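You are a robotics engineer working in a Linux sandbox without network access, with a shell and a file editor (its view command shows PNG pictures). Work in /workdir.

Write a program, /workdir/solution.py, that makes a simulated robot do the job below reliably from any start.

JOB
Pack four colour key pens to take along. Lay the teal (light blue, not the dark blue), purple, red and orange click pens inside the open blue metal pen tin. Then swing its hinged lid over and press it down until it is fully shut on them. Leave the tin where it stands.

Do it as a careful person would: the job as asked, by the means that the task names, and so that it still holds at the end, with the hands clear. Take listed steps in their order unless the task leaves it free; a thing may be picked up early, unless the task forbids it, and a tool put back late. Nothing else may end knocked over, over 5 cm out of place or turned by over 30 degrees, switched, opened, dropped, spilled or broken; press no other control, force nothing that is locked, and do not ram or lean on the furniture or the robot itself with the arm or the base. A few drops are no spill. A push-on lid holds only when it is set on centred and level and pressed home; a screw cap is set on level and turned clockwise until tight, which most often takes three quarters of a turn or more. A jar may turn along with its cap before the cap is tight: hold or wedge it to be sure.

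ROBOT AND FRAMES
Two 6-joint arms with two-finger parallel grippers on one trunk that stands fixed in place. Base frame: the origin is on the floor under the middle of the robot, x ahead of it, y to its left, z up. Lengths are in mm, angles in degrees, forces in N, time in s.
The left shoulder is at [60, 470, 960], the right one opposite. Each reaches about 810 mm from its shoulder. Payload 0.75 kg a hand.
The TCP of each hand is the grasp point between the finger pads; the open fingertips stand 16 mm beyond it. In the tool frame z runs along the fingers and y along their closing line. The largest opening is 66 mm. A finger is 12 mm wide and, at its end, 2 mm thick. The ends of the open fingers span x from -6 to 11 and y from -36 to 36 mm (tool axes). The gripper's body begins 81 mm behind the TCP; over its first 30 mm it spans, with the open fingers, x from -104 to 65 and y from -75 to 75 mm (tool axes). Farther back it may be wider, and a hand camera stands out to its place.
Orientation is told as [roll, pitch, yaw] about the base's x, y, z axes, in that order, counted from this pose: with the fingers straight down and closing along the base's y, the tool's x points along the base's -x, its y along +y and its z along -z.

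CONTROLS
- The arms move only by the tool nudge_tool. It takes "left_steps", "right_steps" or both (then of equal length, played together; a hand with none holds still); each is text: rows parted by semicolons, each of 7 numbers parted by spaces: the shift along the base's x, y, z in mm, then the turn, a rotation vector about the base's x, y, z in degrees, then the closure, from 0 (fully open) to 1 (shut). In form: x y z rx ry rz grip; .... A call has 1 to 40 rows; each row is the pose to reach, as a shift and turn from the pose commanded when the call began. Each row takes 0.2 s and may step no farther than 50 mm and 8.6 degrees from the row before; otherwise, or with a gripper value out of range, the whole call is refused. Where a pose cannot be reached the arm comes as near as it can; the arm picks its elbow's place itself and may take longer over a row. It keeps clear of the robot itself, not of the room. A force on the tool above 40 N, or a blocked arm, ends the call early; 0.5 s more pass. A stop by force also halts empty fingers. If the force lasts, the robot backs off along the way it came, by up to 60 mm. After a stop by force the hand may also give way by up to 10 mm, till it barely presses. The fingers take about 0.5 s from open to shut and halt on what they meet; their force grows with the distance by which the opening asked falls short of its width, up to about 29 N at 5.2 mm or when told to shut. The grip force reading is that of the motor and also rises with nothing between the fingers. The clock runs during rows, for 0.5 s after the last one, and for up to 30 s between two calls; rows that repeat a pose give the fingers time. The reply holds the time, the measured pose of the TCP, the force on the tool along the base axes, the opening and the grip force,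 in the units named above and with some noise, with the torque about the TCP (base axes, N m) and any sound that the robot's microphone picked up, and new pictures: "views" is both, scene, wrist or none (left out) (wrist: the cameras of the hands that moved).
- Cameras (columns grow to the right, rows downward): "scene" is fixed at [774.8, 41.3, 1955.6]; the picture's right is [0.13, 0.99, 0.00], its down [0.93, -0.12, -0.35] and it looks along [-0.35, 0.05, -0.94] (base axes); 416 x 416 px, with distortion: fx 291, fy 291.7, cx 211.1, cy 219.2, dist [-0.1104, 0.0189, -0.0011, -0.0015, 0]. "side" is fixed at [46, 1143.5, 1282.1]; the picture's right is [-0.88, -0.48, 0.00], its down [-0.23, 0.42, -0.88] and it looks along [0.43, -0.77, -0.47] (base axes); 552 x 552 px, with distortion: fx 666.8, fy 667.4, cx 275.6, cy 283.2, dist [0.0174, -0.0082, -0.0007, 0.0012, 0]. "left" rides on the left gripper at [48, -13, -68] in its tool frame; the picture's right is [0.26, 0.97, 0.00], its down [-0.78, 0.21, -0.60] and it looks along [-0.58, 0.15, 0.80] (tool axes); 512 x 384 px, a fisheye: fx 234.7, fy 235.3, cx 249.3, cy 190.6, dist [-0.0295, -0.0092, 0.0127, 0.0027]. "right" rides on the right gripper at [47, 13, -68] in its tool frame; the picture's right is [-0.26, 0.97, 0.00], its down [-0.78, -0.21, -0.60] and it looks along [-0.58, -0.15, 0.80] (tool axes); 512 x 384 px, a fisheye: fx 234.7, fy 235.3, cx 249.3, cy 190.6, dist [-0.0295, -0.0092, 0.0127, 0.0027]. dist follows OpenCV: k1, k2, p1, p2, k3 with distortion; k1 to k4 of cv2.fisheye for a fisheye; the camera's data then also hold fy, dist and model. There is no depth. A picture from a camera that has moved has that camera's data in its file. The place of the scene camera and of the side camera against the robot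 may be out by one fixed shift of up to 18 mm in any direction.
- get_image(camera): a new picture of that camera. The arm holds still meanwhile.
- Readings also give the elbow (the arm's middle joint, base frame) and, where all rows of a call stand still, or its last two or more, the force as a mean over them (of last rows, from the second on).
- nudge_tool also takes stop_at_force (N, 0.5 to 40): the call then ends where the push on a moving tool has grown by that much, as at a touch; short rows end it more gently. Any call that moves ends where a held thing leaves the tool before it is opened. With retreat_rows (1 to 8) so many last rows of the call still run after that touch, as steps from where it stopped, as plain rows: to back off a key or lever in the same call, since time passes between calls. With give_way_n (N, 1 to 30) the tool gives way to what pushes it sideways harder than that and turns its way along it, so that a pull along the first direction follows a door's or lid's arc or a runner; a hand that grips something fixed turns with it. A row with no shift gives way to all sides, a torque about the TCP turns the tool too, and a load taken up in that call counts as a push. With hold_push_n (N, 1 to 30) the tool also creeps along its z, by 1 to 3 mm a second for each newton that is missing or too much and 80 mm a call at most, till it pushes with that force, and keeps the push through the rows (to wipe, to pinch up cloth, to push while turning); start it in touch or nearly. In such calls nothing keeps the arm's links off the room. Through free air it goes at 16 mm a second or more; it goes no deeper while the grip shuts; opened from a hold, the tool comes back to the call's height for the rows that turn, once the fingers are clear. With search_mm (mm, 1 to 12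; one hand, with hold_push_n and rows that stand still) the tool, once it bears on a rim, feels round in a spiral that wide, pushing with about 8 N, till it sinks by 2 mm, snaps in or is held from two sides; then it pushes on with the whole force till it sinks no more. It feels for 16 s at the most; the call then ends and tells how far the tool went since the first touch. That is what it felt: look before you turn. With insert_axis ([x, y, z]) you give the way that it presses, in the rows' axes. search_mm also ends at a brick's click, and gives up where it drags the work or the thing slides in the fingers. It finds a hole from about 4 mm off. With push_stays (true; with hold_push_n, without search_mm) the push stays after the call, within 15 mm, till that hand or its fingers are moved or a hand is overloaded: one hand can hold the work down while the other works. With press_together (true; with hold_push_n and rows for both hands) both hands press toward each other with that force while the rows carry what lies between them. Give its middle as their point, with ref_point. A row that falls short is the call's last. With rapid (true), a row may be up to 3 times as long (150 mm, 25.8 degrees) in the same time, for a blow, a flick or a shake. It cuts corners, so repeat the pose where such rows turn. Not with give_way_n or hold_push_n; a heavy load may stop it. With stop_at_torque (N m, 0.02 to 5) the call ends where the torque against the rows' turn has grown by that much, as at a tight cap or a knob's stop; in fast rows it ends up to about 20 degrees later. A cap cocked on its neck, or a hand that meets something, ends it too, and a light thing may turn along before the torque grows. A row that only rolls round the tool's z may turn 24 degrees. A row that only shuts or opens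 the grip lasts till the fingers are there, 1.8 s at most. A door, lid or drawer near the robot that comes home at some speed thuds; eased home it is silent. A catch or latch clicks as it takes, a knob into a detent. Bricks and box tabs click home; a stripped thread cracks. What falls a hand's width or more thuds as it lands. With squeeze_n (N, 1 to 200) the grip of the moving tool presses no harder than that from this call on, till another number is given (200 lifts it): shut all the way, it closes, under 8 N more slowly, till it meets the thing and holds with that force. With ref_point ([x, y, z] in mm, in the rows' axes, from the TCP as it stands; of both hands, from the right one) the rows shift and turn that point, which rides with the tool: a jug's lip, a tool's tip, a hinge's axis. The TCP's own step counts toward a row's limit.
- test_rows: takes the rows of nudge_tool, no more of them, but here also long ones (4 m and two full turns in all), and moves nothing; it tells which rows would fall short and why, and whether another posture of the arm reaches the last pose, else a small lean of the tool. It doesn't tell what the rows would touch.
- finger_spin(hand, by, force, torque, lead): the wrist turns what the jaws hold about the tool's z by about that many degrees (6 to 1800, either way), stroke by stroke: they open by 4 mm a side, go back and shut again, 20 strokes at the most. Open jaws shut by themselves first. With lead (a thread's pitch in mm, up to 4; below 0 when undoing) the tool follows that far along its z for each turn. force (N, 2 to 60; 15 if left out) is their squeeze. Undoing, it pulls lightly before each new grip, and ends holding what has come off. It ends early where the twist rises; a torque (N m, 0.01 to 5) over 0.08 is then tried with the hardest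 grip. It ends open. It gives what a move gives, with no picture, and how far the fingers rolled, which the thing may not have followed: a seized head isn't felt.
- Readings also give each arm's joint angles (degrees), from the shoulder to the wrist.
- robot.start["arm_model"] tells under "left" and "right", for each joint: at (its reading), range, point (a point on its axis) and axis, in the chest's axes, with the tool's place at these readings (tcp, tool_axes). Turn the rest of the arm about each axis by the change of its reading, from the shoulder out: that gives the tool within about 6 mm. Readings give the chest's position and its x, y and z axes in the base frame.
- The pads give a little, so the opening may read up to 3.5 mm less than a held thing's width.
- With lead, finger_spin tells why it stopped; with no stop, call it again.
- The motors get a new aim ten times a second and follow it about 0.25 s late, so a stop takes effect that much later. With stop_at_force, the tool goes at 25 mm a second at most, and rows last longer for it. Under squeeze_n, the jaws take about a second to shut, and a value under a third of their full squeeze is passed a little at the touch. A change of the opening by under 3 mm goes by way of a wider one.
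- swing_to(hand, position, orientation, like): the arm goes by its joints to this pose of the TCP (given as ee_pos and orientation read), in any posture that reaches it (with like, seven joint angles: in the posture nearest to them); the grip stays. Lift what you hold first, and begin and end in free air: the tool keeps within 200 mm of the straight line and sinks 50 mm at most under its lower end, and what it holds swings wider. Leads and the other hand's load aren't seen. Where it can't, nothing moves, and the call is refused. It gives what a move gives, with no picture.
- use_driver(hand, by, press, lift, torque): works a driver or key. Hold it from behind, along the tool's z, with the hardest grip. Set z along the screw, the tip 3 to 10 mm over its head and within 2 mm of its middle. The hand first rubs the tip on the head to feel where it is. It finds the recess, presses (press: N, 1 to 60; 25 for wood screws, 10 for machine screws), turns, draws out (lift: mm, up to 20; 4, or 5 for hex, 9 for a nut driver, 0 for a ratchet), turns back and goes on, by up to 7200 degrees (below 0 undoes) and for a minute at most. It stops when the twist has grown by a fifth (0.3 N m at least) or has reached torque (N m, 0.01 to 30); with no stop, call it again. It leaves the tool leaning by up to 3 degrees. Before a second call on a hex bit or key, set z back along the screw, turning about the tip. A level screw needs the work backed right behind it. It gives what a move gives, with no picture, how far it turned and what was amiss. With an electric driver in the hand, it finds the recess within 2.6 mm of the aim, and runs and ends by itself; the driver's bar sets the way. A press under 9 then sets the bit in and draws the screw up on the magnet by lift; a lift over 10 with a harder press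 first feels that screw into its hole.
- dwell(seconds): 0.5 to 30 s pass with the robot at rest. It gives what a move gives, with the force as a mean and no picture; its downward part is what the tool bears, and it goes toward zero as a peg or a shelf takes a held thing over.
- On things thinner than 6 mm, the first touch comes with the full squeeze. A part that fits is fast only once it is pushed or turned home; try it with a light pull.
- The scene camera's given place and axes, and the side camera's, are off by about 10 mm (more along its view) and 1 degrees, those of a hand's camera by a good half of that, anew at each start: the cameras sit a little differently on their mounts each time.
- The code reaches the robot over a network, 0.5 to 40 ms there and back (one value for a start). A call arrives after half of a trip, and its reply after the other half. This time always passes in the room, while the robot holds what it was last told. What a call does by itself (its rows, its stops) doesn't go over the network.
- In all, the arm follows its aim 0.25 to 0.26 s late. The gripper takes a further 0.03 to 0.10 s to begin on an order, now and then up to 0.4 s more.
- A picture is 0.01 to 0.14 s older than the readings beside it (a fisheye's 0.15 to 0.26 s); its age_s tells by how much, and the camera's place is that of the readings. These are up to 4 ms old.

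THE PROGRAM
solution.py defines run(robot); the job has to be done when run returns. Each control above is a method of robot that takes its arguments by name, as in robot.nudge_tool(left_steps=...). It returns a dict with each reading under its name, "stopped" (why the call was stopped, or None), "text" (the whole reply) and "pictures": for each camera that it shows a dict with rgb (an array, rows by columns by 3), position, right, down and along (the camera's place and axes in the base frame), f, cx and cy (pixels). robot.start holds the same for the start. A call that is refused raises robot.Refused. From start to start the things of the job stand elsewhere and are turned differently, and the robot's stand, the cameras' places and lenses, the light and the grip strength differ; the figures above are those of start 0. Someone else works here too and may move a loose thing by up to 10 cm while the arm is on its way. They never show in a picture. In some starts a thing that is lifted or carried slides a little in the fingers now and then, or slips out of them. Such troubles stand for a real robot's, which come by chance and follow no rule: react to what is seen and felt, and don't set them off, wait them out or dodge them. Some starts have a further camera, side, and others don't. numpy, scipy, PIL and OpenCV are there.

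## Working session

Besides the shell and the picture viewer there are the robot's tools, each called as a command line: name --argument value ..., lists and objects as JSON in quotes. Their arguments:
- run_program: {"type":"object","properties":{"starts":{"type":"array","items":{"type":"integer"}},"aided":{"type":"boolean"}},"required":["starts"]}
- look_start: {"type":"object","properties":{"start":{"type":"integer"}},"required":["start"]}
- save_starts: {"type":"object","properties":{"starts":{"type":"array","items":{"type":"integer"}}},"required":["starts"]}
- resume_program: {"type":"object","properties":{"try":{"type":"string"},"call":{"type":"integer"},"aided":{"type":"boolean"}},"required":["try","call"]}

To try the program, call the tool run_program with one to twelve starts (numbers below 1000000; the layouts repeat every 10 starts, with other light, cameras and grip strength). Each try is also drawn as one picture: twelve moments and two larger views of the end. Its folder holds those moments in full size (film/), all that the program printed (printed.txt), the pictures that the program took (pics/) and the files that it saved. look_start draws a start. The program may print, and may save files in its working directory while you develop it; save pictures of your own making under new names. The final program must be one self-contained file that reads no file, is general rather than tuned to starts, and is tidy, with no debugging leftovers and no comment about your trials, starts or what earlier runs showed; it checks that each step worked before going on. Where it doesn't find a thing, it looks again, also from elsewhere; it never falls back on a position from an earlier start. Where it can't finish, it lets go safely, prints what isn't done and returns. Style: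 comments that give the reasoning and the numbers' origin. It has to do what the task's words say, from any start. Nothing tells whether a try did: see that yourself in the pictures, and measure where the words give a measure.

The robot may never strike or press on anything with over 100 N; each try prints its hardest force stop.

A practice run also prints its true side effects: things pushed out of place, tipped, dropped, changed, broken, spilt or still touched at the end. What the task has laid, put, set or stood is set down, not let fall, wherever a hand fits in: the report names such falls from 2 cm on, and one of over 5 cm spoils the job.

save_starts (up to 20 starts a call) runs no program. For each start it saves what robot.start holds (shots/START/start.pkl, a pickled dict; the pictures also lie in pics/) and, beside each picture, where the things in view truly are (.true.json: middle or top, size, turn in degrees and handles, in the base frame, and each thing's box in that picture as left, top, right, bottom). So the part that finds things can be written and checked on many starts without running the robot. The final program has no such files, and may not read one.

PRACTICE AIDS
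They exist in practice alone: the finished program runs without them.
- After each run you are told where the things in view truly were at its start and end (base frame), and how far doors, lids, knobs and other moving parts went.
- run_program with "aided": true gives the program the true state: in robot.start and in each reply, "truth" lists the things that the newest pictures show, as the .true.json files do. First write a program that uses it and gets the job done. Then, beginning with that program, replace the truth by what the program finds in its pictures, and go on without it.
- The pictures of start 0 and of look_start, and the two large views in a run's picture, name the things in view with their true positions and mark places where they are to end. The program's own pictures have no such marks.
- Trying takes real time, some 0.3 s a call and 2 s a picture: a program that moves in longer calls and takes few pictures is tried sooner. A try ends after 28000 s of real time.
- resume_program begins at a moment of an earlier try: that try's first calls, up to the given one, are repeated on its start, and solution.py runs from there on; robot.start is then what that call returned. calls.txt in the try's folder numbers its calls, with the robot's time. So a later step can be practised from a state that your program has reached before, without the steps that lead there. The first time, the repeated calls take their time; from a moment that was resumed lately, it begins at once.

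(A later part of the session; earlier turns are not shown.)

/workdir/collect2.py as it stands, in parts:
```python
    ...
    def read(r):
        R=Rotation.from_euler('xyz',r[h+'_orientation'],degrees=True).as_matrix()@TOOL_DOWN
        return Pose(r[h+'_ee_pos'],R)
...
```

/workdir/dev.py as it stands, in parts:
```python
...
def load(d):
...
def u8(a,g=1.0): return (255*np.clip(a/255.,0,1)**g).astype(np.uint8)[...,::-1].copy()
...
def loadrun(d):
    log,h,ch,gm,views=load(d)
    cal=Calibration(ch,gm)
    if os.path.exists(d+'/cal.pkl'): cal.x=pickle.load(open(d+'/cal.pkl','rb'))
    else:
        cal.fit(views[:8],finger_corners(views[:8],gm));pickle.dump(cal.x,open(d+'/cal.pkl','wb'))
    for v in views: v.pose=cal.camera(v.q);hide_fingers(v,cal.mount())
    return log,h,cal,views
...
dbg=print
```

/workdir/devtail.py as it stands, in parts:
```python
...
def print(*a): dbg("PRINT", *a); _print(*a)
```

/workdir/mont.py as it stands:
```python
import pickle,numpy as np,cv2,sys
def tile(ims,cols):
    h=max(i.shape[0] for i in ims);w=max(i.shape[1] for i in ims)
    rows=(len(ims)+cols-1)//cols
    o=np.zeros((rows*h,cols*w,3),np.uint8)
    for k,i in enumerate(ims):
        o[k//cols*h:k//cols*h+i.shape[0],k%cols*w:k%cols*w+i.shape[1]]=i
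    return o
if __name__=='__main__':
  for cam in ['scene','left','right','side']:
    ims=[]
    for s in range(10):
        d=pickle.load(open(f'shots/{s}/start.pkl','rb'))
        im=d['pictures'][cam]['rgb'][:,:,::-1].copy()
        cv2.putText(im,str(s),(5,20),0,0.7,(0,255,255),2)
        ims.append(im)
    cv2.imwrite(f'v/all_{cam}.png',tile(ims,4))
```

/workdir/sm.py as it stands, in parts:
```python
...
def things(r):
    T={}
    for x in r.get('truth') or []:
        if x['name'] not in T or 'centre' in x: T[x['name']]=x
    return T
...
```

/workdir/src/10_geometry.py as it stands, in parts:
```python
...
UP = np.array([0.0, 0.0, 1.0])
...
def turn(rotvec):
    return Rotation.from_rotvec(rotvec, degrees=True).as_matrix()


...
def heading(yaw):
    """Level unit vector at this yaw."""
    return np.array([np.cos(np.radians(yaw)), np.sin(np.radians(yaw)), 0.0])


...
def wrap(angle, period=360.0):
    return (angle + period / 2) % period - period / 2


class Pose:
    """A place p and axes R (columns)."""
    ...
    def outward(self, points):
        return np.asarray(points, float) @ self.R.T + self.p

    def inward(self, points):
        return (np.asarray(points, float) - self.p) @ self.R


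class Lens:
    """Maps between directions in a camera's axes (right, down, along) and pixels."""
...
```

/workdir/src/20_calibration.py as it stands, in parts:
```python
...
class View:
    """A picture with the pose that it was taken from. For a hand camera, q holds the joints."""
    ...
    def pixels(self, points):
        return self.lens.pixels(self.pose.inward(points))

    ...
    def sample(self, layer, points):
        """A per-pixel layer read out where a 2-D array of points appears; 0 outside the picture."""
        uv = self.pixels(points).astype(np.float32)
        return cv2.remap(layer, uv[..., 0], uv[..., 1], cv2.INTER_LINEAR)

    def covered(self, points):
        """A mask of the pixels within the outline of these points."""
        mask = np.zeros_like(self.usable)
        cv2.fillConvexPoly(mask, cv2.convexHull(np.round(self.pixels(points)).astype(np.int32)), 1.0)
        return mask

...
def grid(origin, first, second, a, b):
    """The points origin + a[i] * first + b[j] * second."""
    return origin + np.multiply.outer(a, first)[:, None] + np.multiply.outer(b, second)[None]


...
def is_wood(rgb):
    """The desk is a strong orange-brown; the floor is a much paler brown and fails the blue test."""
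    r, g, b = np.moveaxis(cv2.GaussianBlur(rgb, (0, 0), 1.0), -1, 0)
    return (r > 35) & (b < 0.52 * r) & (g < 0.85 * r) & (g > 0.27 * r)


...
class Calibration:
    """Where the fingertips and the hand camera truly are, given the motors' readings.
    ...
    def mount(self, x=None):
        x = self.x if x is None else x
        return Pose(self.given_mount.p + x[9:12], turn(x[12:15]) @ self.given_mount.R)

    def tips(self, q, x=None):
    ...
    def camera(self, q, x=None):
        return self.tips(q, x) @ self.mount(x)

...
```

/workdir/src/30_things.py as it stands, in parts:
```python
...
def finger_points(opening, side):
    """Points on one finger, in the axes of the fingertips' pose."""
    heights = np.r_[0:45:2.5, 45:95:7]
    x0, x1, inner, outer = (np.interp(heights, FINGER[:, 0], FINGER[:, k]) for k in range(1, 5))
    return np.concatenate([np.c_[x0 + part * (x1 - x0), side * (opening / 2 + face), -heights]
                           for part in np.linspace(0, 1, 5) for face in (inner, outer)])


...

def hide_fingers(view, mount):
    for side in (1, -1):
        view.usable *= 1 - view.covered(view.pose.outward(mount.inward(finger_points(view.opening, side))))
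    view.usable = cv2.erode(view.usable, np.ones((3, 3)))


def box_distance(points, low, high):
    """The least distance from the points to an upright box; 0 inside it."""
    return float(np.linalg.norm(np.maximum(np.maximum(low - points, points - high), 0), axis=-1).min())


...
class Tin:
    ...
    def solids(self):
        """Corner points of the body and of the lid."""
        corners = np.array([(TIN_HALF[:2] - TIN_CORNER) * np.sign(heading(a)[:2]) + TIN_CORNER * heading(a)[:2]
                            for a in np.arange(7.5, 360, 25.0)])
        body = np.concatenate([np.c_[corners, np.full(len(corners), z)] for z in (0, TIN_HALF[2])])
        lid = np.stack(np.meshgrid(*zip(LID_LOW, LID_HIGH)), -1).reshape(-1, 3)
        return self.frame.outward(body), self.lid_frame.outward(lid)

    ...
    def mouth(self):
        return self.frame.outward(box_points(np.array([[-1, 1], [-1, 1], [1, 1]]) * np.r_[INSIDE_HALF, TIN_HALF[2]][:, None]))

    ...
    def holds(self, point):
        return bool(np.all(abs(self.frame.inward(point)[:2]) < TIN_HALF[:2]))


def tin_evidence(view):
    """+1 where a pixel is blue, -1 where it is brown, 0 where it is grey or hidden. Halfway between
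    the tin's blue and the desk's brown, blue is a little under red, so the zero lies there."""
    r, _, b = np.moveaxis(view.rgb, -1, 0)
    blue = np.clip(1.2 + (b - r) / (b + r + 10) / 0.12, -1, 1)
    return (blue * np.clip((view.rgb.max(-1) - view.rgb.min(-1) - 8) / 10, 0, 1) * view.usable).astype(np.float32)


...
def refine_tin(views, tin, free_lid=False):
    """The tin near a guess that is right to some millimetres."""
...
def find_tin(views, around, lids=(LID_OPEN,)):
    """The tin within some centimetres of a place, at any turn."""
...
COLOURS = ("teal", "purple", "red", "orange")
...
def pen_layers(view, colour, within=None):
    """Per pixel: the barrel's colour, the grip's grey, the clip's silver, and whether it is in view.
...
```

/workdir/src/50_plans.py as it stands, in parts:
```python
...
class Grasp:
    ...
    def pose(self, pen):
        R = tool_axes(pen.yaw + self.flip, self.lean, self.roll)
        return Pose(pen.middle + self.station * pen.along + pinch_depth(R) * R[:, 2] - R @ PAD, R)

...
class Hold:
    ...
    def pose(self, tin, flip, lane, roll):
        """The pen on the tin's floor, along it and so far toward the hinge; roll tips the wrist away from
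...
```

run_program --starts '[210,211,212,214,217,219]' --aided true

```text
start 210: the program ran to its end; ended at 285 s after 160 calls; force stops 0; side effects: none; picture: runs/021_start210/film.png
truly, at the start (base frame, mm): teal click pen middle [315.0, 693.0, 765.0], turned -134.0 degrees; pen tin top [558.0, 504.0, 764.0], turned 58.0 degrees; purple click pen middle [713.0, 506.0, 765.0], turned -112.0 degrees; orange click pen middle [632.0, 328.0, 765.0], turned -32.0 degrees; red click pen middle [422.0, 556.0, 765.0], turned 167.0 degrees; pen tin lid middle [511.0, 533.0, 821.0], turned to 115.0 degrees (shut 0.0, open 115.0); red pen clip middle [465.0, 546.0, 772.0], turned to -0.0 degrees (shut 0.0, open 9.0); pen tin middle [558.0, 504.0, 772.0], turned 58.0 degrees; orange pen clip middle [594.0, 352.0, 772.0], turned to -0.0 degrees (shut 0.0, open 9.0); teal pen clip middle [347.0, 725.0, 772.0], turned to -0.0 degrees (shut 0.0, open 9.0); blue pen clip middle [630.0, 650.0, 769.0], turned to -0.0 degrees (shut 0.0, open 9.0); lime green click pen middle [662.0, 616.0, 765.0], turned -34.0 degrees; blue click pen middle [670.0, 628.0, 765.0], turned -37.0 degrees
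truly, at the end (base frame, mm): teal click pen middle [530.0, 516.0, 769.0], turned -122.0 degrees; pen tin top [556.0, 505.0, 764.0], turned 58.0 degrees; purple click pen middle [540.0, 513.0, 769.0], turned -122.0 degrees; orange click pen middle [555.0, 509.0, 769.0], turned 58.0 degrees; red click pen middle [572.0, 489.0, 769.0], turned -124.0 degrees; pen tin lid middle [557.0, 505.0, 786.0], turned to -0.0 degrees (shut 0.0, open 115.0); orange pen clip middle [532.0, 471.0, 777.0], turned to -0.0 degrees (shut 0.0, open 9.0); pen tin middle [556.0, 505.0, 772.0], turned 58.0 degrees; red pen clip middle [603.0, 522.0, 766.0], turned to -0.0 degrees (shut 0.0, open 9.0); teal pen clip middle [558.0, 551.0, 774.0], turned to -0.0 degrees (shut 0.0, open 9.0); purple pen clip middle [569.0, 548.0, 766.0], turned to -0.0 degrees (shut 0.0, open 9.0); orange pen button middle [522.0, 454.0, 769.0], slid to -0.0 (shut 0.0, open 8.0); lime green click pen middle [662.0, 616.0, 765.0], turned -34.0 degrees; lime green pen clip middle [629.0, 647.0, 765.0], turned to -0.0 degrees (shut 0.0, open 9.0); blue pen clip middle [630.0, 650.0, 769.0], turned to -0.0 degrees (shut 0.0, open 9.0); blue click pen middle [670.0, 628.0, 765.0], turned -37.0 degrees
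truly, parts that move: pen tin lid turns from 0 (shut) to 115 (open) degrees: 115 at the start, -0 to 115 on the way, -0 at the end; red pen clip turns from 0 (shut) to 9 (open) degrees: -0 at the start, -0 to -0 on the way, -0 at the end; orange pen clip turns from 0 (shut) to 9 (open) degrees: -0 at the start, -0 to -0 on the way, -0 at the end; teal pen clip turns from 0 (shut) to 9 (open) degrees: -0 at the start, -0 to -0 on the way, -0 at the end; blue pen clip turns from 0 (shut) to 9 (open) degrees: -0 at the start, -0 to -0 on the way, -0 at the end; purple pen clip turns from 0 (shut) to 9 (open) degrees: -0 at the start, -0 to -0 on the way, -0 at the end; green pen clip turns from 0 (shut) to 9 (open) degrees: -0 at the start, -0 to -0 on the way, -0 at the end; left table drawer slides from 0 (shut) to 300 (open) mm: 0 at the start, 0 to 0 on the way, 0 at the end
real 534 s cpu 37 s calls 161

start 211: the program ran to its end; ended at 274 s after 155 calls; force stops 0; side effects: none; picture: runs/021_start211/film.png
truly, at the start (base frame, mm): teal click pen middle [695.0, -461.0, 765.0], turned -62.0 degrees; pen tin top [506.0, -575.0, 764.0], turned 144.0 degrees; purple click pen middle [439.0, -823.0, 765.0], turned -167.0 degrees; orange click pen middle [362.0, -612.0, 765.0], turned 2.0 degrees; red click pen middle [578.0, -400.0, 765.0], turned 67.0 degrees; pen tin lid middle [472.0, -620.0, 821.0], turned to 115.0 degrees (shut 0.0, open 115.0); orange pen clip middle [317.0, -613.0, 772.0], turned to -0.0 degrees (shut 0.0, open 9.0); orange pen button middle [298.0, -613.0, 765.0], slid to -0.0 (shut 0.0, open 8.0); red pen clip middle [561.0, -441.0, 772.0], turned to -0.0 degrees (shut 0.0, open 9.0); pen tin middle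 [506.0, -575.0, 772.0], turned 144.0 degrees; teal pen clip middle [674.0, -421.0, 772.0], turned to -0.0 degrees (shut 0.0, open 9.0)
truly, at the end (base frame, mm): teal click pen middle [488.0, -601.0, 769.0], turned -36.0 degrees; pen tin top [505.0, -577.0, 764.0], turned 144.0 degrees; purple click pen middle [515.0, -556.0, 769.0], turned 146.0 degrees; orange click pen middle [504.0, -576.0, 769.0], turned -36.0 degrees; red click pen middle [497.0, -589.0, 769.0], turned -36.0 degrees; pen tin lid middle [506.0, -576.0, 786.0], turned to -0.0 degrees (shut 0.0, open 115.0); orange pen clip middle [468.0, -550.0, 777.0], turned to -0.0 degrees (shut 0.0, open 9.0); pen tin middle [505.0, -577.0, 772.0], turned 144.0 degrees; purple pen clip middle [556.0, -576.0, 766.0], turned to -0.0 degrees (shut 0.0, open 9.0); teal pen clip middle [454.0, -572.0, 775.0], turned to -0.0 degrees (shut 0.0, open 9.0); orange pen button middle [452.0, -539.0, 769.0], slid to -0.0 (shut 0.0, open 8.0); lime green pen button middle [580.0, -680.0, 765.0], slid to -0.0 (shut 0.0, open 8.0); blue pen clip middle [579.0, -701.0, 769.0], turned to -0.0 degrees (shut 0.0, open 9.0); blue pen button middle [594.0, -693.0, 765.0], slid to 3.5 (shut 0.0, open 8.0); lime green pen clip middle [576.0, -700.0, 765.0], turned to -0.0 degrees (shut 0.0, open 9.0); lime green click pen middle [545.0, -733.0, 765.0], turned -124.0 degrees
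truly, parts that move: pen tin lid turns from 0 (shut) to 115 (open) degrees: 115 at the start, -0 to 115 on the way, -0 at the end; orange pen clip turns from 0 (shut) to 9 (open) degrees: -0 at the start, -0 to -0 on the way, -0 at the end; orange pen button slides from 0 (shut) to 8 (open) mm: -0 at the start, -0 to -0 on the way, -0 at the end; red pen clip turns from 0 (shut) to 9 (open) degrees: -0 at the start, -0 to -0 on the way, -0 at the end; teal pen clip turns from 0 (shut) to 9 (open) degrees: -0 at the start, -0 to -0 on the way, -0 at the end; blue pen clip turns from 0 (shut) to 9 (open) degrees: -0 at the start, -0 to -0 on the way, -0 at the end; purple pen clip turns from 0 (shut) to 9 (open) degrees: -0 at the start, -0 to -0 on the way, -0 at the end; green pen clip turns from 0 (shut) to 9 (open) degrees: -0 at the start, -0 to -0 on the way, -0 at the end
real 516 s cpu 38 s calls 156

start 212: the program ran to its end; ended at 529 s after 330 calls; force stops 0; side effects: none; picture: runs/021_start212/film.png
truly, at the start (base frame, mm): teal click pen middle [598.0, -463.0, 765.0], turned 113.0 degrees; pen tin top [422.0, -527.0, 764.0], turned 22.0 degrees; purple click pen middle [343.0, -862.0, 765.0], turned 19.0 degrees; orange click pen middle [340.0, -710.0, 765.0], turned -47.0 degrees; red click pen middle [718.0, -377.0, 765.0], turned -174.0 degrees; pen tin lid middle [401.0, -475.0, 821.0], turned to 115.0 degrees (shut 0.0, open 115.0); pen tin middle [422.0, -527.0, 772.0], turned 22.0 degrees; orange pen button middle [296.0, -664.0, 765.0], slid to -0.0 (shut 0.0, open 8.0); orange pen clip middle [309.0, -678.0, 772.0], turned to -0.0 degrees (shut 0.0, open 9.0); teal pen clip middle [615.0, -504.0, 772.0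], turned to -0.0 degrees (shut 0.0, open 9.0)
truly, at the end (base frame, mm): teal click pen middle [408.0, -506.0, 769.0], turned -159.0 degrees; pen tin top [422.0, -527.0, 764.0], turned 22.0 degrees; purple click pen middle [343.0, -862.0, 765.0], turned 19.0 degrees; orange click pen middle [340.0, -710.0, 765.0], turned -47.0 degrees; red click pen middle [718.0, -377.0, 765.0], turned -174.0 degrees; pen tin lid middle [423.0, -528.0, 786.0], turned to -0.0 degrees (shut 0.0, open 115.0); pen tin middle [422.0, -527.0, 772.0], turned 22.0 degrees; teal pen clip middle [450.0, -490.0, 777.0], turned to -0.0 degrees (shut 0.0, open 9.0); orange pen clip middle [309.0, -678.0, 772.0], turned to -0.0 degrees (shut 0.0, open 9.0); orange pen button middle [296.0, -664.0, 765.0], slid to -0.0 (shut 0.0, open 8.0); lime green pen clip middle [576.0, -700.0, 765.0], turned to -0.0 degrees (shut 0.0, open 9.0); blue pen clip middle [579.0, -701.0, 769.0], turned to -0.0 degrees (shut 0.0, open 9.0); lime green click pen middle [545.0, -733.0, 765.0], turned -124.0 degrees; blue click pen middle [557.0, -741.0, 765.0], turned -127.0 degrees; brown pen button middle [672.0, -676.0, 765.0], slid to -0.0 (shut 0.0, open 8.0); green pen clip middle [702.0, -689.0, 769.0], turned to -0.0 degrees (shut 0.0, open 9.0)
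truly, parts that move: pen tin lid turns from 0 (shut) to 115 (open) degrees: 115 at the start, -0 to 115 on the way, -0 at the end; orange pen button slides from 0 (shut) to 8 (open) mm: -0 at the start, -0 to -0 on the way, -0 at the end; orange pen clip turns from 0 (shut) to 9 (open) degrees: -0 at the start, -0 to -0 on the way, -0 at the end; teal pen clip turns from 0 (shut) to 9 (open) degrees: -0 at the start, -0 to -0 on the way, -0 at the end; blue pen clip turns from 0 (shut) to 9 (open) degrees: -0 at the start, -0 to -0 on the way, -0 at the end; lime green pen clip turns from 0 (shut) to 9 (open) degrees: -0 at the start, -0 to -0 on the way, -0 at the end; brown pen button slides from 0 (shut) to 8 (open) mm: -0 at the start, -0 to -0 on the way, -0 at the end; green pen clip turns from 0 (shut) to 9 (open) degrees: -0 at the start, -0 to -0 on the way, -0 at the end
teal pen: the pen was not found
teal pen: the pen was not found
teal pen: the pen was not found
teal pen: the pen was not found
teal pen: the pen was not found
teal pen: the pen was not found
teal pen: the pen was not found
teal pen: the pen was not found
real 859 s cpu 42 s calls 331

start 214: the program ran to its end; ended at 273 s after 156 calls; force stops 0; side effects: none; picture: runs/021_start214/film.png
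truly, at the start (base frame, mm): teal click pen middle [699.0, -452.0, 765.0], turned -117.0 degrees; pen tin top [421.0, -562.0, 764.0], turned 126.0 degrees; purple click pen middle [415.0, -861.0, 765.0], turned -172.0 degrees; orange click pen middle [236.0, -674.0, 765.0], turned 20.0 degrees; red click pen middle [614.0, -584.0, 765.0], turned 19.0 degrees; pen tin lid middle [375.0, -595.0, 821.0], turned to 115.0 degrees (shut 0.0, open 115.0); pen tin middle [421.0, -562.0, 772.0], turned 126.0 degrees; red pen clip middle [571.0, -598.0, 772.0], turned to -0.0 degrees (shut 0.0, open 9.0); red pen button middle [553.0, -604.0, 765.0], slid to -0.0 (shut 0.0, open 8.0)
truly, at the end (base frame, mm): teal click pen middle [398.0, -580.0, 769.0], turned -55.0 degrees; pen tin top [421.0, -562.0, 764.0], turned 126.0 degrees; purple click pen middle [403.0, -569.0, 769.0], turned 125.0 degrees; orange click pen middle [431.0, -555.0, 769.0], turned -54.0 degrees; red click pen middle [417.0, -568.0, 769.0], turned -57.0 degrees; pen tin lid middle [422.0, -561.0, 786.0], turned to -0.0 degrees (shut 0.0, open 115.0); pen tin middle [421.0, -562.0, 772.0], turned 126.0 degrees; red pen clip middle [387.0, -534.0, 771.0], turned to -0.0 degrees (shut 0.0, open 9.0); teal pen clip middle [373.0, -544.0, 776.0], turned to -0.0 degrees (shut 0.0, open 9.0); red pen button middle [382.0, -514.0, 769.0], slid to -0.0 (shut 0.0, open 8.0); teal pen button middle [362.0, -528.0, 769.0], slid to -0.0 (shut 0.0, open 8.0); lime green pen button middle [580.0, -680.0, 765.0], slid to -0.0 (shut 0.0, open 8.0); lime green pen clip middle [576.0, -700.0, 765.0], turned to -0.0 degrees (shut 0.0, open 9.0); blue pen clip middle [579.0, -701.0, 769.0], turned to -0.0 degrees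 (shut 0.0, open 9.0); lime green click pen middle [545.0, -733.0, 765.0], turned -124.0 degrees; blue click pen middle [557.0, -741.0, 765.0], turned -127.0 degrees
truly, parts that move: pen tin lid turns from 0 (shut) to 115 (open) degrees: 115 at the start, -0 to 115 on the way, -0 at the end; red pen clip turns from 0 (shut) to 9 (open) degrees: -0 at the start, -0 to -0 on the way, -0 at the end; red pen button slides from 0 (shut) to 8 (open) mm: -0 at the start, -0 to -0 on the way, -0 at the end; blue pen clip turns from 0 (shut) to 9 (open) degrees: -0 at the start, -0 to -0 on the way, -0 at the end; purple pen clip turns from 0 (shut) to 9 (open) degrees: -0 at the start, -0 to -0 on the way, -0 at the end; green pen clip turns from 0 (shut) to 9 (open) degrees: -0 at the start, -0 to -0 on the way, -0 at the end; orange pen clip turns from 0 (shut) to 9 (open) degrees: -0 at the start, -0 to -0 on the way, -0 at the end; orange pen button slides from 0 (shut) to 8 (open) mm: -0 at the start, -0 to -0 on the way, -0 at the end
real 465 s cpu 35 s calls 157

start 217: the program ran to its end; ended at 282 s after 157 calls; force stops 0; side effects: none; picture: runs/021_start217/film.png
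truly, at the start (base frame, mm): teal click pen middle [421.0, 811.0, 765.0], turned -177.0 degrees; pen tin top [496.0, 526.0, 764.0], turned 139.0 degrees; purple click pen middle [713.0, 579.0, 765.0], turned -16.0 degrees; orange click pen middle [673.0, 365.0, 765.0], turned -155.0 degrees; red click pen middle [278.0, 657.0, 765.0], turned -26.0 degrees; pen tin lid middle [460.0, 484.0, 821.0], turned to 115.0 degrees (shut 0.0, open 115.0); pen tin middle [496.0, 526.0, 772.0], turned 139.0 degrees; red pen clip middle [238.0, 676.0, 772.0], turned to -0.0 degrees (shut 0.0, open 9.0); red pen button middle [221.0, 685.0, 765.0], slid to -0.0 (shut 0.0, open 8.0)
truly, at the end (base frame, mm): teal click pen middle [467.0, 501.0, 769.0], turned 140.0 degrees; pen tin top [491.0, 520.0, 764.0], turned 140.0 degrees; purple click pen middle [478.0, 509.0, 769.0], turned 140.0 degrees; orange click pen middle [484.0, 520.0, 769.0], turned 142.0 degrees; red click pen middle [506.0, 538.0, 769.0], turned -39.0 degrees; pen tin lid middle [492.0, 521.0, 786.0], turned to -0.0 degrees (shut 0.0, open 115.0); orange pen clip middle [517.0, 490.0, 776.0], turned to -0.0 degrees (shut 0.0, open 9.0); pen tin middle [491.0, 520.0, 772.0], turned 140.0 degrees; teal pen clip middle [502.0, 473.0, 776.0], turned to -0.0 degrees (shut 0.0, open 9.0); purple pen clip middle [517.0, 486.0, 769.0], turned to -0.0 degrees (shut 0.0, open 9.0); red pen clip middle [476.0, 571.0, 766.0], turned to -0.0 degrees (shut 0.0, open 9.0); orange pen button middle [534.0, 481.0, 769.0], slid to -0.0 (shut 0.0, open 8.0); red pen button middle [457.0, 578.0, 769.0], slid to -0.0 (shut 0.0, open 8.0); purple pen button middle [527.0, 468.0, 769.0], slid to -0.0 (shut 0.0, open 8.0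); teal pen button middle [516.0, 461.0, 769.0], slid to -0.0 (shut 0.0, open 8.0); lime green click pen middle [592.0, 686.0, 765.0], turned -34.0 degrees
truly, parts that move: pen tin lid turns from 0 (shut) to 115 (open) degrees: 115 at the start, -0 to 115 on the way, -0 at the end; red pen clip turns from 0 (shut) to 9 (open) degrees: -0 at the start, -0 to -0 on the way, -0 at the end; red pen button slides from 0 (shut) to 8 (open) mm: -0 at the start, -0 to -0 on the way, -0 at the end; purple pen button slides from 0 (shut) to 8 (open) mm: -0 at the start, -0 to -0 on the way, -0 at the end; purple pen clip turns from 0 (shut) to 9 (open) degrees: -0 at the start, -0 to -0 on the way, -0 at the end; lime green pen button slides from 0 (shut) to 8 (open) mm: -0 at the start, -0 to -0 on the way, -0 at the end; blue pen clip turns from 0 (shut) to 9 (open) degrees: -0 at the start, -0 to -0 on the way, -0 at the end; blue pen button slides from 0 (shut) to 8 (open) mm: 3.5 at the start, 3.5 to 3.5 on the way, 3.5 at the end
real 484 s cpu 36 s calls 158

start 219: the program ran to its end; ended at 289 s after 162 calls; force stops 0; side effects: none; picture: runs/021_start219/film.png
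truly, at the start (base frame, mm): teal click pen middle [709.0, -536.0, 765.0], turned -157.0 degrees; pen tin top [495.0, -636.0, 764.0], turned 45.0 degrees; purple click pen middle [315.0, -774.0, 765.0], turned 43.0 degrees; orange click pen middle [369.0, -862.0, 765.0], turned 26.0 degrees; red click pen middle [503.0, -496.0, 765.0], turned 53.0 degrees; pen tin lid middle [455.0, -597.0, 821.0], turned to 115.0 degrees (shut 0.0, open 115.0); red pen clip middle [476.0, -532.0, 772.0], turned to -0.0 degrees (shut 0.0, open 9.0); pen tin middle [495.0, -636.0, 772.0], turned 45.0 degrees
truly, at the end (base frame, mm): teal click pen middle [483.0, -620.0, 769.0], turned 47.0 degrees; pen tin top [496.0, -637.0, 764.0], turned 45.0 degrees; purple click pen middle [501.0, -651.0, 769.0], turned -132.0 degrees; orange click pen middle [494.0, -633.0, 769.0], turned 49.0 degrees; red click pen middle [512.0, -659.0, 769.0], turned -133.0 degrees; pen tin lid middle [497.0, -638.0, 786.0], turned to -0.0 degrees (shut 0.0, open 115.0); purple pen clip middle [536.0, -623.0, 770.0], turned to -0.0 degrees (shut 0.0, open 9.0); pen tin middle [496.0, -637.0, 772.0], turned 45.0 degrees; red pen clip middle [548.0, -631.0, 768.0], turned to -0.0 degrees (shut 0.0, open 9.0); orange pen clip middle [470.0, -672.0, 766.0], turned to -0.0 degrees (shut 0.0, open 9.0); purple pen button middle [544.0, -604.0, 769.0], slid to -0.0 (shut 0.0, open 8.0); orange pen button middle [452.0, -682.0, 769.0], slid to -0.0 (shut 0.0, open 8.0); blue pen clip middle [579.0, -701.0, 769.0], turned to -0.0 degrees (shut 0.0, open 9.0); lime green pen clip middle [576.0, -700.0, 765.0], turned to -0.0 degrees (shut 0.0, open 9.0); lime green click pen middle [545.0, -733.0, 765.0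], turned -124.0 degrees; blue click pen middle [557.0, -741.0, 765.0], turned -127.0 degrees
truly, parts that move: pen tin lid turns from 0 (shut) to 115 (open) degrees: 115 at the start, -0 to 115 on the way, -0 at the end; red pen clip turns from 0 (shut) to 9 (open) degrees: -0 at the start, -0 to -0 on the way, -0 at the end; blue pen clip turns from 0 (shut) to 9 (open) degrees: -0 at the start, -0 to -0 on the way, -0 at the end; green pen clip turns from 0 (shut) to 9 (open) degrees: -0 at the start, -0 to -0 on the way, -0 at the end; purple pen clip turns from 0 (shut) to 9 (open) degrees: -0 at the start, -0 to -0 on the way, -0 at the end; purple pen button slides from 0 (shut) to 8 (open) mm: -0 at the start, -0 to -0 on the way, -0 at the end; orange pen clip turns from 0 (shut) to 9 (open) degrees: -0 at the start, -0 to -0 on the way, -0 at the end; orange pen button slides from 0 (shut) to 8 (open) mm: -0 at the start, -0 to -0 on the way, -0 at the end
real 535 s cpu 37 s calls 163
```

```bash
cd /workdir; python3 sm.py 021; python3 rel.py 021
```

```text
021_start210 18/-1.8 10/-1.0 -2/0.2 2/4.9 | 139 tin[-2  1  0]
021_start211 18/-1.8 7/-0.7 11/1.0 1/1.1 | 
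021_start212 18/-1.8 | 
021_start214 18/-1.8 6/-0.6 -4/0.4 -15/1.5 | 
021_start217 18/-1.8 11/-1.1 1/-0.1 5/5.9 | 108 tin[-3 -4  1]
021_start219 16/-1.6 -3/0.3 -14/1.4 10/6.2 | 
021/210 79 dt 1.3 op 13 lane 11 z 13 tin 0 | 0>-1(31>60) 12>14(66>60)
021/210 110 dt 1.3 op 14 lane -2 z 18 tin 0 | 0>-4(10>44) 8>7(115>135) 26>26(60>60)
021/210 139 dt 1.3 op 13 lane 2 z 12 tin 2 | -13>-22(112>113) 0>1(10>0) 12>18(112>113) 24>29(34>30)
021/211 77 dt 1.4 op 13 lane 7 z 13 tin 0 | 0>-1(10>23) 13>21(30>14)
021/211 106 dt 1.1 op 13 lane 12 z 12 tin 0 | -14>-26(111>113) 0>0(18>30) 16>17(14>22)
021/211 135 dt 1.4 op 13 lane 0 z 11 tin 1 | -15>-22(112>112) 0>1(5>0) 13>20(60>60) 25>30(53>30)
021/214 78 dt 1.3 op 13 lane 8 z 15 tin 0 | 0>0(8>0) 12>16(30>57)
021/214 107 dt 1.7 op 12 lane -2 z 12 tin 0 | 0>2(6>89) 12>21(0>30) 26>31(53>0)
021/214 136 dt 1.3 op 13 lane -12 z 12 tin 0 | 0>0(3>0) 13>19(90>74) 31>31(30>30) 41>41(0>0)
021/217 79 dt 1.6 op 13 lane 12 z 17 tin 0 | 0>1(6>30) 12>13(0>1)
021/217 108 dt 1.3 op 13 lane 4 z 12 tin 5 | 0>0(7>48) 13>21(60>60) 25>31(38>0)
021/217 137 dt 1.3 op 13 lane 4 z 15 tin 1 | -12>-27(112>112) 0>1(11>22) 15>14(60>90) 25>26(0>0)
021/219 81 dt 1.4 op 13 lane -4 z 15 tin 0 | 0>1(8>0) 14>22(113>113)
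021/219 113 dt 1.3 op 13 lane -16 z 14 tin -1 | 0>-1(4>0) 14>13(0>30) 35>35(113>113)
021/219 142 dt 1.4 op 14 lane 10 z 17 tin 0 | -26>-37(0>96) -11>-24(30>79) 0>-1(13>50) 10>10(113>130)
```

```bash
cd /workdir; head -20 runs/021_start212/dbg.txt | cut -c1-150; cat > t13.py <<'EOF'
from dev import *
log,h,cal,views=loadrun('runs/021_start212')
print([v.k for v in views][:20])
v=[v for v in views if v.k>50][0]; v2=[v for v in views if 38<=v.k<45][0]
tin=find_tin([v],np.array([422,-520,760.]))
L=pen_layers(v,'teal',v.covered(tin.mouth()))
im=u8(v.rgb,.8);m=u8(L[...,:3]*255)
hsv=cv2.cvtColor(v.rgb/255,cv2.COLOR_RGB2HSV)
pen=tin.frame.outward(np.c_[np.arange(-60,60,12.),np.full(10,25),np.full(10,9)])
for dy in (-6,-3,0,3,6):
    uv=np.round(v.pixels(pen+dy*tin.frame.R[:,1])).astype(int);print(dy,hsv[uv[:,1],uv[:,0],1].round(2)*100)
c=v.pixels(tin.frame.p).astype(int);sl=np.s_[max(0,c[1]-130):c[1]+130,c[0]-110:c[0]+110]
cv2.imwrite('v/a.png',np.hstack([cv2.resize(a[sl],None,fx=2.5,fy=2.5) for a in (im,m)]+[cv2.resize(u8(v2.rgb,.8),None,fx=im[sl].shape[0]*2.5/384,fy=im[sl].shape[0]*2.5/384)[:int(round(im[sl].shape[0]*2.5))]]))
EOF
python3 t13.py
```

```text
[24] calibration 2216 tin [ 422.8 -518.4   23.   115. ] 0.97033966
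[27] teal [ 599.8 -454.8  765. ] q 0.73 [3, 180, 0, 0, 0.0] cost 0.0
[32]   near [ 1.  -1.1 -0. ] 1.2 q 0.96
[35]   shut 8.8 [-0.8  0.9 -1.4]
[36]   lifted 8.8 [ 2.5  0.6  1.6 -0.1 -0.3 -0.1]
[40]   tin [ 1.2  1.  -1.  24.9] 0.94
[46]   lane 18 24 (-16, 18) room -1.8 down 5 [ 1.1 -1.7  0.9]
[47]   lane 18 24 (-16, 18) room -1.8 down 0 [ 0.8 -1.2  0. ]
[49]   out [ 0.2 -2.  -2.1]
[53]   tin [ 0.  -0.6  0.4 24.9] 0.95
[59]   searched None
[62]   searched None
[65]   searched None
[68]   searched [ 558.4 -728.5  765. ]
[74]   searched None
[77]   searched None
[80]   searched None
[83]   searched None
[86]   searched None
[89]   searched None
[3, 6, 9, 12, 15, 18, 21, 24, 27, 32, 40, 53, 56, 59, 62, 65, 68, 71, 74, 77]
-6 [36. 35. 35. 45. 43. 51. 53. 65. 64. 68.]
-3 [40. 44. 42. 75. 82. 76. 79. 48. 41. 44.]
0 [37. 32. 33. 71. 83. 89. 88. 32. 29. 33.]
3 [42. 38. 46. 89. 84. 85. 72. 65. 66. 70.]
6 [54. 57. 45. 58. 54. 53. 51. 64. 70. 81.]
```

View /workdir/v/a.png

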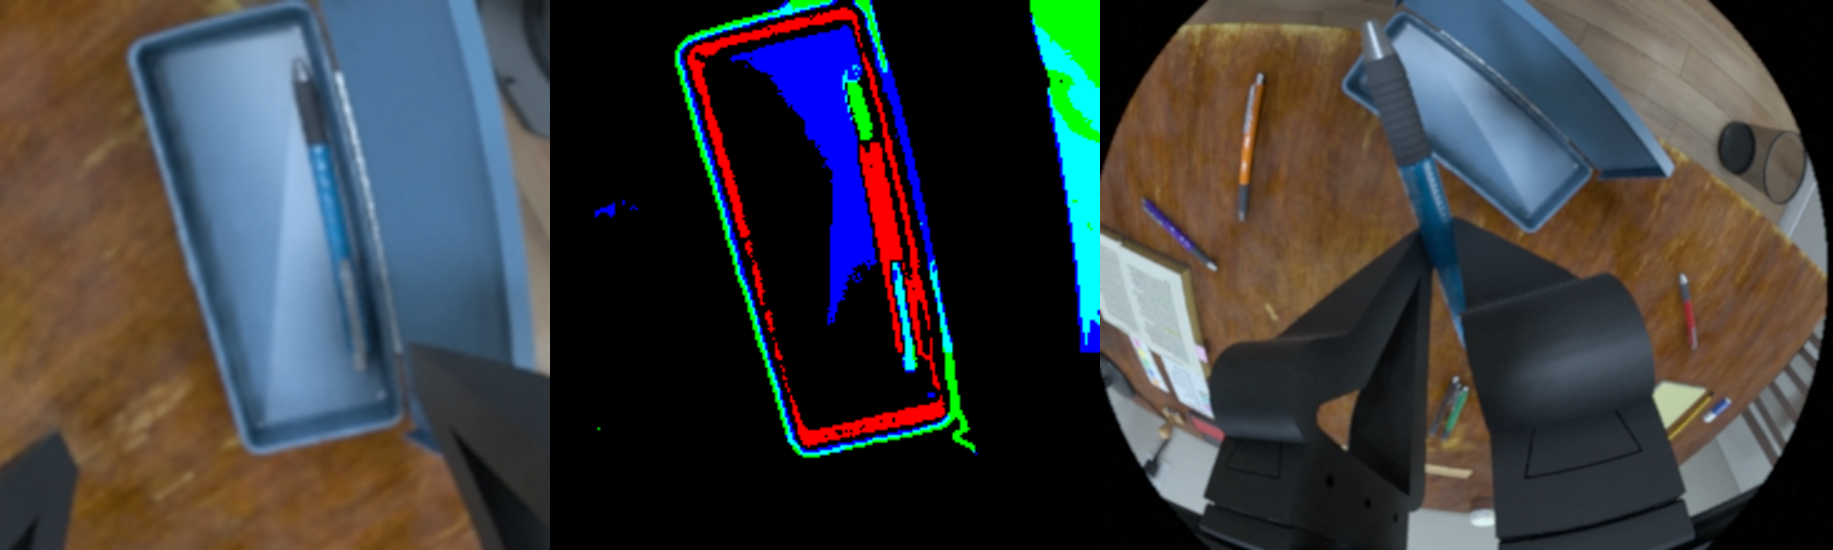

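```bash
cd /workdir; cat > coll3.py <<'EOF'
"""inspect-type views with the tin fitted and (aided) the pens' true places in my frame"""
from dev import *
from sm import things
import re
out=[]
for d in sorted(glob.glob('runs/0*_start*')):
    n=int(d[5:8])
    if n<8 or not os.path.exists(d+'/log.pkl') or not os.path.exists(d+'/cal.pkl') or not os.path.exists(d+'/dbg.txt'): continue
    try: log,h,cal,views=loadrun(d)
    except Exception as e: print(d,e);continue
    txt=open(d+'/dbg.txt').read()
    m=re.search(r'calibration (\d+) tin \[([^\]]*)\]',txt)
    if not m or int(m.group(1))<100: continue
    tin=Tin(*map(float,m.group(2).split()))
    ks=set(int(x) for x in re.findall(r'\[(\d+)\]   tin ',txt))
    for v in views:
        if v.k in ks:
            t=refine_tin([v],tin)
            if t.agreement>.8: tin=t
        pens={}
        if v.truth:
            T=things({'truth':v.truth})
            if 'pen tin' in T:
                x=T['pen tin'];F=Pose(np.r_[x.get('centre',x.get('top'))[:2],760],turn(x['yaw']*UP))
                for c in COLOURS:
                    p=T.get(c+' click pen')
                    if p: pens[c]=(tin.frame.outward(F.inward(p['centre'])),p['yaw']-x['yaw']+tin.yaw,p['tilt'])
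        if v.k>24:
            out.append(dict(d=d,k=v.k,rgb=v.rgb.astype(np.uint8),usable=v.usable>0,lens=(v.lens.f,v.lens.c,v.lens.k),pose=(v.pose.p,v.pose.R),tips=(cal.tips(v.q).p,cal.tips(v.q).R),tin=tin.numbers,pens=pens,opening=v.opening,attin=v.k in ks))
pickle.dump(out,open('views3.pkl','wb'));print(len(out))
EOF
cat >> dev.py <<'EOF'
def mkview(e):
    v=View.__new__(View);v.rgb=e['rgb'].astype(np.float32);v.usable=e['usable'].astype(np.float32)
    v.lens=Lens.__new__(Lens);v.lens.f,v.lens.c,v.lens.k=e['lens'];v.lens.fisheye=True;v.pose=Pose(*e['pose']);v.opening=e['opening'];return v
EOF
time python3 coll3.py
```

```text
511
real	0m59.145s
user	0m57.371s
sys	0m2.403s
```

```bash
cd /workdir; cat > t14.py <<'EOF'
from dev import *
E=pickle.load(open('views3.pkl','rb'))
from collections import defaultdict
S=defaultdict(lambda: defaultdict(list))
for e in E:
    if not e['attin'] or e['opening']<30: continue
    v=mkview(e);tin=Tin(*e['tin'])
    def samp(P): 
        c=v.sample(v.rgb,P).reshape(-1,3);u=v.sample(v.usable,P).ravel();return c[u>.99]
    s=S[e['d']]
    X,Y=tin.frame.R[:,0],tin.frame.R[:,1]
    for sg in (1,-1):
        s['wall'].append(samp(grid(tin.frame.outward([0,sg*35,0]),X,UP,np.arange(-85,85,3.),np.arange(14,23,2.))))
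        s['wall'].append(samp(grid(tin.frame.outward([sg*92.5,0,0]),Y,UP,np.arange(-28,28,2.),np.arange(6,23,2.))))
    s['lid'].append(samp(grid(tin.lid_frame.p,tin.lid_frame.R[:,0],tin.lid_frame.R[:,1],np.arange(-80,80,4.),np.arange(-65,-15,4.))))
    for c,(m,yaw,tilt) in e['pens'].items():
        if tin.holds(m):
            a=heading(yaw);s[c].append(samp(grid(m,a,np.cross(UP,a),np.arange(-14,28,2.),np.arange(-2,2.1,1))))
def hsv(c): return cv2.cvtColor(np.float32(c)[None]/255,cv2.COLOR_RGB2HSV)[0]
for d,s in S.items():
    if 'teal' not in s: continue
    o=d[5:].replace('_start','/')
    lid=np.median(np.concatenate(s['lid']),0);h=hsv([lid])[0]
    o+=' lid h%3.0f s%2.0f v%2.0f'%(h[0],h[1]*100,h[2]*100)
    w=hsv(np.concatenate(s['wall']));w=w[abs(w[:,0]-205)<20]
    o+=' | wall h%3.0f s%2.0f,%2.0f v%2.0f'%(np.median(w[:,0]),*np.percentile(w[:,1],[50,95])*100,np.median(w[:,2])*100)
    for c in COLOURS:
        if c in s:
            t=hsv(np.concatenate(s[c]));o+=' | %s h%3.0f s%2.0f,%2.0f v%2.0f'%(c[:1],np.median(wrap(t[:,0]-120)+120 if c!='red' else wrap(t[:,0]))%360,*np.percentile(t[:,1],[20,50])*100,np.median(t[:,2])*100)
    print(o)
EOF
python3 t14.py
```

```text
010/31 lid h208 s41 v29 | wall h210 s50,58 v24 | t h203 s75,84 v32 | p h253 s59,71 v35 | r h357 s55,75 v39 | o h 22 s67,84 v58
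010/32 lid h210 s44 v49 | wall h209 s45,51 v32 | t h203 s64,79 v56 | p h254 s66,72 v51 | r h357 s64,77 v63 | o h 24 s86,89 v79
010/33 lid h211 s43 v35 | wall h210 s45,51 v33 | t h203 s70,81 v63 | p h254 s72,76 v49 | r h356 s65,79 v63 | o h 23 s74,84 v83
010/35 lid h212 s42 v39 | wall h212 s46,53 v28 | t h205 s65,77 v56 | p h253 s67,74 v50 | r h356 s74,81 v54 | o h 22 s69,83 v81
010/37 lid h210 s39 v28 | wall h211 s42,50 v35 | t h205 s55,66 v64 | p h251 s47,55 v32 | r h356 s46,52 v64 | o h 18 s59,64 v72
010/39 lid h210 s46 v38 | wall h210 s48,56 v25 | t h202 s84,88 v52 | p h253 s69,73 v49 | r h357 s76,81 v48 | o h 24 s88,90 v75
010/40 lid h211 s40 v37 | wall h210 s40,47 v31 | t h202 s71,78 v54 | p h255 s54,67 v46 | r h358 s70,80 v63 | o h 21 s68,79 v85
010/44 lid h209 s43 v46 | wall h209 s47,55 v31 | t h202 s82,86 v65 | p h253 s73,76 v56 | r h357 s74,82 v55 | o h 24 s79,86 v85
010/46 lid h209 s39 v44 | wall h210 s46,52 v39 | t h205 s51,65 v59 | p h253 s50,64 v60 | r h357 s57,69 v66 | o h 21 s67,77 v82
018/200 lid h210 s43 v41 | wall h210 s43,51 v35 | t h203 s64,74 v61 | p h253 s63,70 v44 | r h357 s67,76 v60 | o h 20 s63,73 v80
018/204 lid h209 s41 v39 | wall h210 s46,55 v28 | t h203 s85,88 v44 | p h253 s75,77 v50 | r h356 s74,83 v55 | o h 24 s80,89 v74
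021/210 lid h210 s44 v41 | wall h209 s47,52 v33 | t h203 s73,82 v42 | p h252 s63,73 v45 | r h357 s71,78 v64 | o h 22 s67,77 v87
021/211 lid h210 s42 v41 | wall h211 s47,54 v33 | t h206 s56,70 v54 | p h252 s60,69 v40 | r h355 s51,69 v55 | o h 21 s64,77 v74
021/212 lid h211 s59 v50 | wall h210 s59,66 v37 | t h207 s71,80 v64
021/214 lid h209 s40 v42 | wall h211 s44,52 v31 | t h204 s71,83 v56 | p h254 s74,77 v53 | r h356 s71,81 v58 | o h 23 s78,88 v75
021/217 lid h209 s40 v27 | wall h210 s47,53 v36 | t h205 s59,66 v29 | p h250 s48,58 v36 | r h356 s48,55 v62 | o h 20 s58,69 v71
021/219 lid h211 s44 v44 | wall h210 s44,52 v28 | t h203 s81,84 v54 | p h254 s68,73 v53 | r h357 s78,83 v54 | o h 24 s88,90 v75
```

```bash
cd /workdir; cat > t15.py <<'EOF'
from dev import *
import re
for d in sorted(glob.glob('runs/0*_start*')):
    n=int(d[5:8])
    if n not in (9,10,17,21) or not os.path.exists(d+'/cal.pkl'): continue
    m=re.search(r'calibration (\d+) tin \[([^\]]*)\]',open(d+'/dbg.txt').read())
    if not m or int(m.group(1))<100: continue
    tin=Tin(*map(float,m.group(2).split()))
    log,h,ch,gm,views=load(d);cal=Calibration(ch,gm);cal.x=pickle.load(open(d+'/cal.pkl','rb'))
    F=[];T=[];W=[]
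    for v in views[:8]:
        v.pose=cal.camera(v.q)
        fm=sum(v.covered(v.pose.outward(gm.inward(finger_points(v.opening,s)))) for s in (1,-1))*v.usable
        fm=cv2.erode(fm,np.ones((15,15)))
        F.append(v.rgb[fm>0]);hide_fingers(v,cal.mount())
        tm=np.maximum(*[v.covered(s) for s in tin.solids()])*v.usable*(tin_evidence(v)>.9)
        T.append(v.rgb[tm>0]);W.append(v.rgb[(is_wood(v.rgb)*v.usable)>0])
    o=d[5:].replace('_start','/')
    for nm,A in (('finger',F),('tin',T),('wood',W)):
        A=np.concatenate(A)+.5;r=np.median(A/A[:,1:2],0);o+=' | %s r/g %.2f b/g %.2f g %3.0f'%(nm,r[0],r[2],np.median(A[:,1]))
    print(o)
EOF
python3 t15.py
```

```text
Traceback (most recent call last):
  File "/workdir/t15.py", line 6, in <module>
    m=re.search(r'calibration (\d+) tin \[([^\]]*)\]',open(d+'/dbg.txt').read())
                                                      ~~~~^^^^^^^^^^^^^^
FileNotFoundError: [Errno 2] No such file or directory: 'runs/009_start21/dbg.txt'
```

```bash
cd /workdir; sed -i 's/(9,10,17,21)/(10,17,21)/' t15.py; python3 t15.py
```

```text
010/31 | finger r/g 1.14 b/g 0.93 g  24 | tin r/g 0.75 b/g 1.24 g  74 | wood r/g 1.85 b/g 0.48 g  46
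010/32 | finger r/g 1.14 b/g 0.91 g  30 | tin r/g 0.76 b/g 1.24 g  94 | wood r/g 1.82 b/g 0.49 g  60
010/33 | finger r/g 1.13 b/g 0.94 g  32 | tin r/g 0.74 b/g 1.27 g 102 | wood r/g 1.82 b/g 0.50 g  60
010/35 | finger r/g 1.16 b/g 0.95 g  24 | tin r/g 0.77 b/g 1.27 g  92 | wood r/g 1.86 b/g 0.50 g  54
010/37 | finger r/g 1.13 b/g 0.95 g  34 | tin r/g 0.76 b/g 1.26 g  90 | wood r/g 1.82 b/g 0.50 g  58
010/39 | finger r/g 1.12 b/g 0.93 g  32 | tin r/g 0.75 b/g 1.26 g  90 | wood r/g 1.82 b/g 0.50 g  58
010/40 | finger r/g 1.18 b/g 0.90 g  30 | tin r/g 0.80 b/g 1.21 g  96 | wood r/g 1.90 b/g 0.48 g  60
010/44 | finger r/g 1.09 b/g 0.95 g  34 | tin r/g 0.74 b/g 1.26 g 106 | wood r/g 1.77 b/g 0.51 g  66
010/46 | finger r/g 1.12 b/g 0.94 g  36 | tin r/g 0.77 b/g 1.24 g 102 | wood r/g 1.81 b/g 0.52 g  68
017/200 | finger r/g 1.13 b/g 0.93 g  28 | tin r/g 0.76 b/g 1.24 g 104 | wood r/g 1.84 b/g 0.49 g  58
017/201 | finger r/g 1.15 b/g 0.94 g  28 | tin r/g 0.78 b/g 1.24 g  82 | wood r/g 1.86 b/g 0.50 g  54
017/202 | finger r/g 1.15 b/g 0.96 g  32 | tin r/g 0.76 b/g 1.27 g 102 | wood r/g 1.83 b/g 0.51 g  64
017/203 | finger r/g 1.09 b/g 0.91 g  34 | tin r/g 0.74 b/g 1.23 g  90 | wood r/g 1.78 b/g 0.48 g  58
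017/204 | finger r/g 1.14 b/g 0.94 g  34 | tin r/g 0.74 b/g 1.26 g  92 | wood r/g 1.80 b/g 0.51 g  60
017/205 | finger r/g 1.13 b/g 0.94 g  26 | tin r/g 0.76 b/g 1.25 g  90 | wood r/g 1.84 b/g 0.49 g  52
017/206 | finger r/g 1.11 b/g 0.94 g  36 | tin r/g 0.75 b/g 1.25 g  94 | wood r/g 1.80 b/g 0.51 g  64
017/207 | finger r/g 1.15 b/g 0.91 g  30 | tin r/g 0.76 b/g 1.24 g  90 | wood r/g 1.84 b/g 0.49 g  58
017/208 | finger r/g 1.10 b/g 0.97 g  26 | tin r/g 0.75 b/g 1.28 g  92 | wood r/g 1.80 b/g 0.51 g  54
017/209 | finger r/g 1.17 b/g 0.83 g  36 | tin r/g 0.78 b/g 1.15 g 100 | wood r/g 1.86 b/g 0.47 g  66
021/210 | finger r/g 1.11 b/g 0.93 g  32 | tin r/g 0.75 b/g 1.24 g 104 | wood r/g 1.81 b/g 0.49 g  60
021/211 | finger r/g 1.12 b/g 0.96 g  32 | tin r/g 0.77 b/g 1.25 g  94 | wood r/g 1.83 b/g 0.51 g  56
021/212 | finger r/g 0.89 b/g 1.07 g  34 | tin r/g 0.63 b/g 1.39 g  88 | wood r/g 1.54 b/g 0.55 g  60
021/214 | finger r/g 1.14 b/g 0.95 g  32 | tin r/g 0.76 b/g 1.26 g  92 | wood r/g 1.83 b/g 0.51 g  60
021/217 | finger r/g 1.07 b/g 0.97 g  32 | tin r/g 0.73 b/g 1.27 g  98 | wood r/g 1.76 b/g 0.51 g  62
021/219 | finger r/g 1.15 b/g 0.93 g  28 | tin r/g 0.77 b/g 1.25 g  94 | wood r/g 1.85 b/g 0.50 g  60
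```

```bash
cd /workdir; python3 - <<'EOF'
p='src/30_things.py'; s=open(p).read()
old=s[s.index('def hide_fingers'):s.index('def box_distance')]
new='''def finger_mask(view, mount):
    return np.maximum(*(view.covered(view.pose.outward(mount.inward(finger_points(view.opening, side))))
                        for side in (1, -1)))


def hide_fingers(view, mount):
    view.usable = cv2.erode(view.usable * (1 - finger_mask(view, mount)), np.ones((3, 3)))


def white_balance(views, mount):
    """Gains that undo the camera's colour cast. Over the desk the grey fingers read 1.135 : 1 : 0.935
    without one, and being dark they show a cast about a quarter stronger than other things do."""
    grey = 0.5 + np.concatenate([view.rgb[cv2.erode(finger_mask(view, mount) * view.usable, np.ones((15, 15))) > 0]
                                 for view in views])
    return np.float32(([1.135, 1, 0.935] / np.median(grey / grey[:, 1:2], axis=0)) ** 0.8)


'''
s=s.replace(old,new)
open(p,'w').write(s)
p='coll3.py'; s=open(p).read()
s=s.replace("    tin=Tin(*map","    gain=white_balance(load(d)[4][:8],cal.given_mount)\n    tin=Tin(*map").replace("dict(d=d,","dict(d=d,gain=gain,")
open(p,'w').write(s)
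p='dev.py'; s=open(p).read()
s=s.replace("v.rgb=e['rgb'].astype(np.float32)","v.rgb=e['rgb'].astype(np.float32)*e['gain']")
open(p,'w').write(s)
EOF
python3 coll3.py; python3 t14.py | grep -E "212|37|46|217"; cat > t16.py <<'EOF'
from dev import *
E=pickle.load(open('views3.pkl','rb'))
ims=[]
for e in E:
    if e['attin'] and e['opening']<12 and e['d'][5:8] in('010','021'): 
        ims.append(cv2.resize(u8(mkview(e).rgb,.7)[:280,130:370],None,fx=.8,fy=.8,interpolation=cv2.INTER_AREA))
cv2.imwrite('v/a.png',tile(ims[:32],8))
EOF
python3 t16.py
```

```text
511
010/32 lid h211 s45 v49 | wall h210 s46,52 v33 | t h204 s65,79 v57 | p h253 s67,72 v52 | r h357 s64,77 v63 | o h 24 s86,89 v79
010/37 lid h209 s38 v27 | wall h210 s41,49 v34 | t h204 s54,65 v63 | p h252 s46,54 v31 | r h357 s46,52 v64 | o h 18 s60,65 v72
010/39 lid h211 s46 v38 | wall h210 s48,55 v25 | t h203 s84,88 v52 | p h253 s69,73 v50 | r h357 s76,81 v49 | o h 24 s88,90 v76
010/40 lid h212 s44 v38 | wall h211 s44,50 v32 | t h204 s73,79 v55 | p h252 s56,68 v48 | r h357 s69,79 v61 | o h 21 s66,78 v82
010/46 lid h209 s38 v44 | wall h210 s45,52 v39 | t h205 s50,65 v58 | p h253 s50,64 v60 | r h357 s58,69 v67 | o h 21 s67,78 v83
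018/204 lid h208 s41 v39 | wall h210 s46,55 v28 | t h203 s85,88 v44 | p h253 s75,77 v50 | r h356 s74,83 v55 | o h 24 s80,89 v74
021/210 lid h212 s44 v41 | wall h210 s46,52 v34 | t h204 s73,82 v43 | p h253 s64,73 v45 | r h357 s72,79 v65 | o h 22 s67,77 v89
021/212 lid h210 s45 v44 | wall h209 s45,54 v33 | t h204 s61,73 v57
021/217 lid h209 s35 v26 | wall h209 s43,50 v35 | t h204 s56,63 v29 | p h253 s47,56 v35 | r h358 s50,57 v65 | o h 19 s62,72 v75
```

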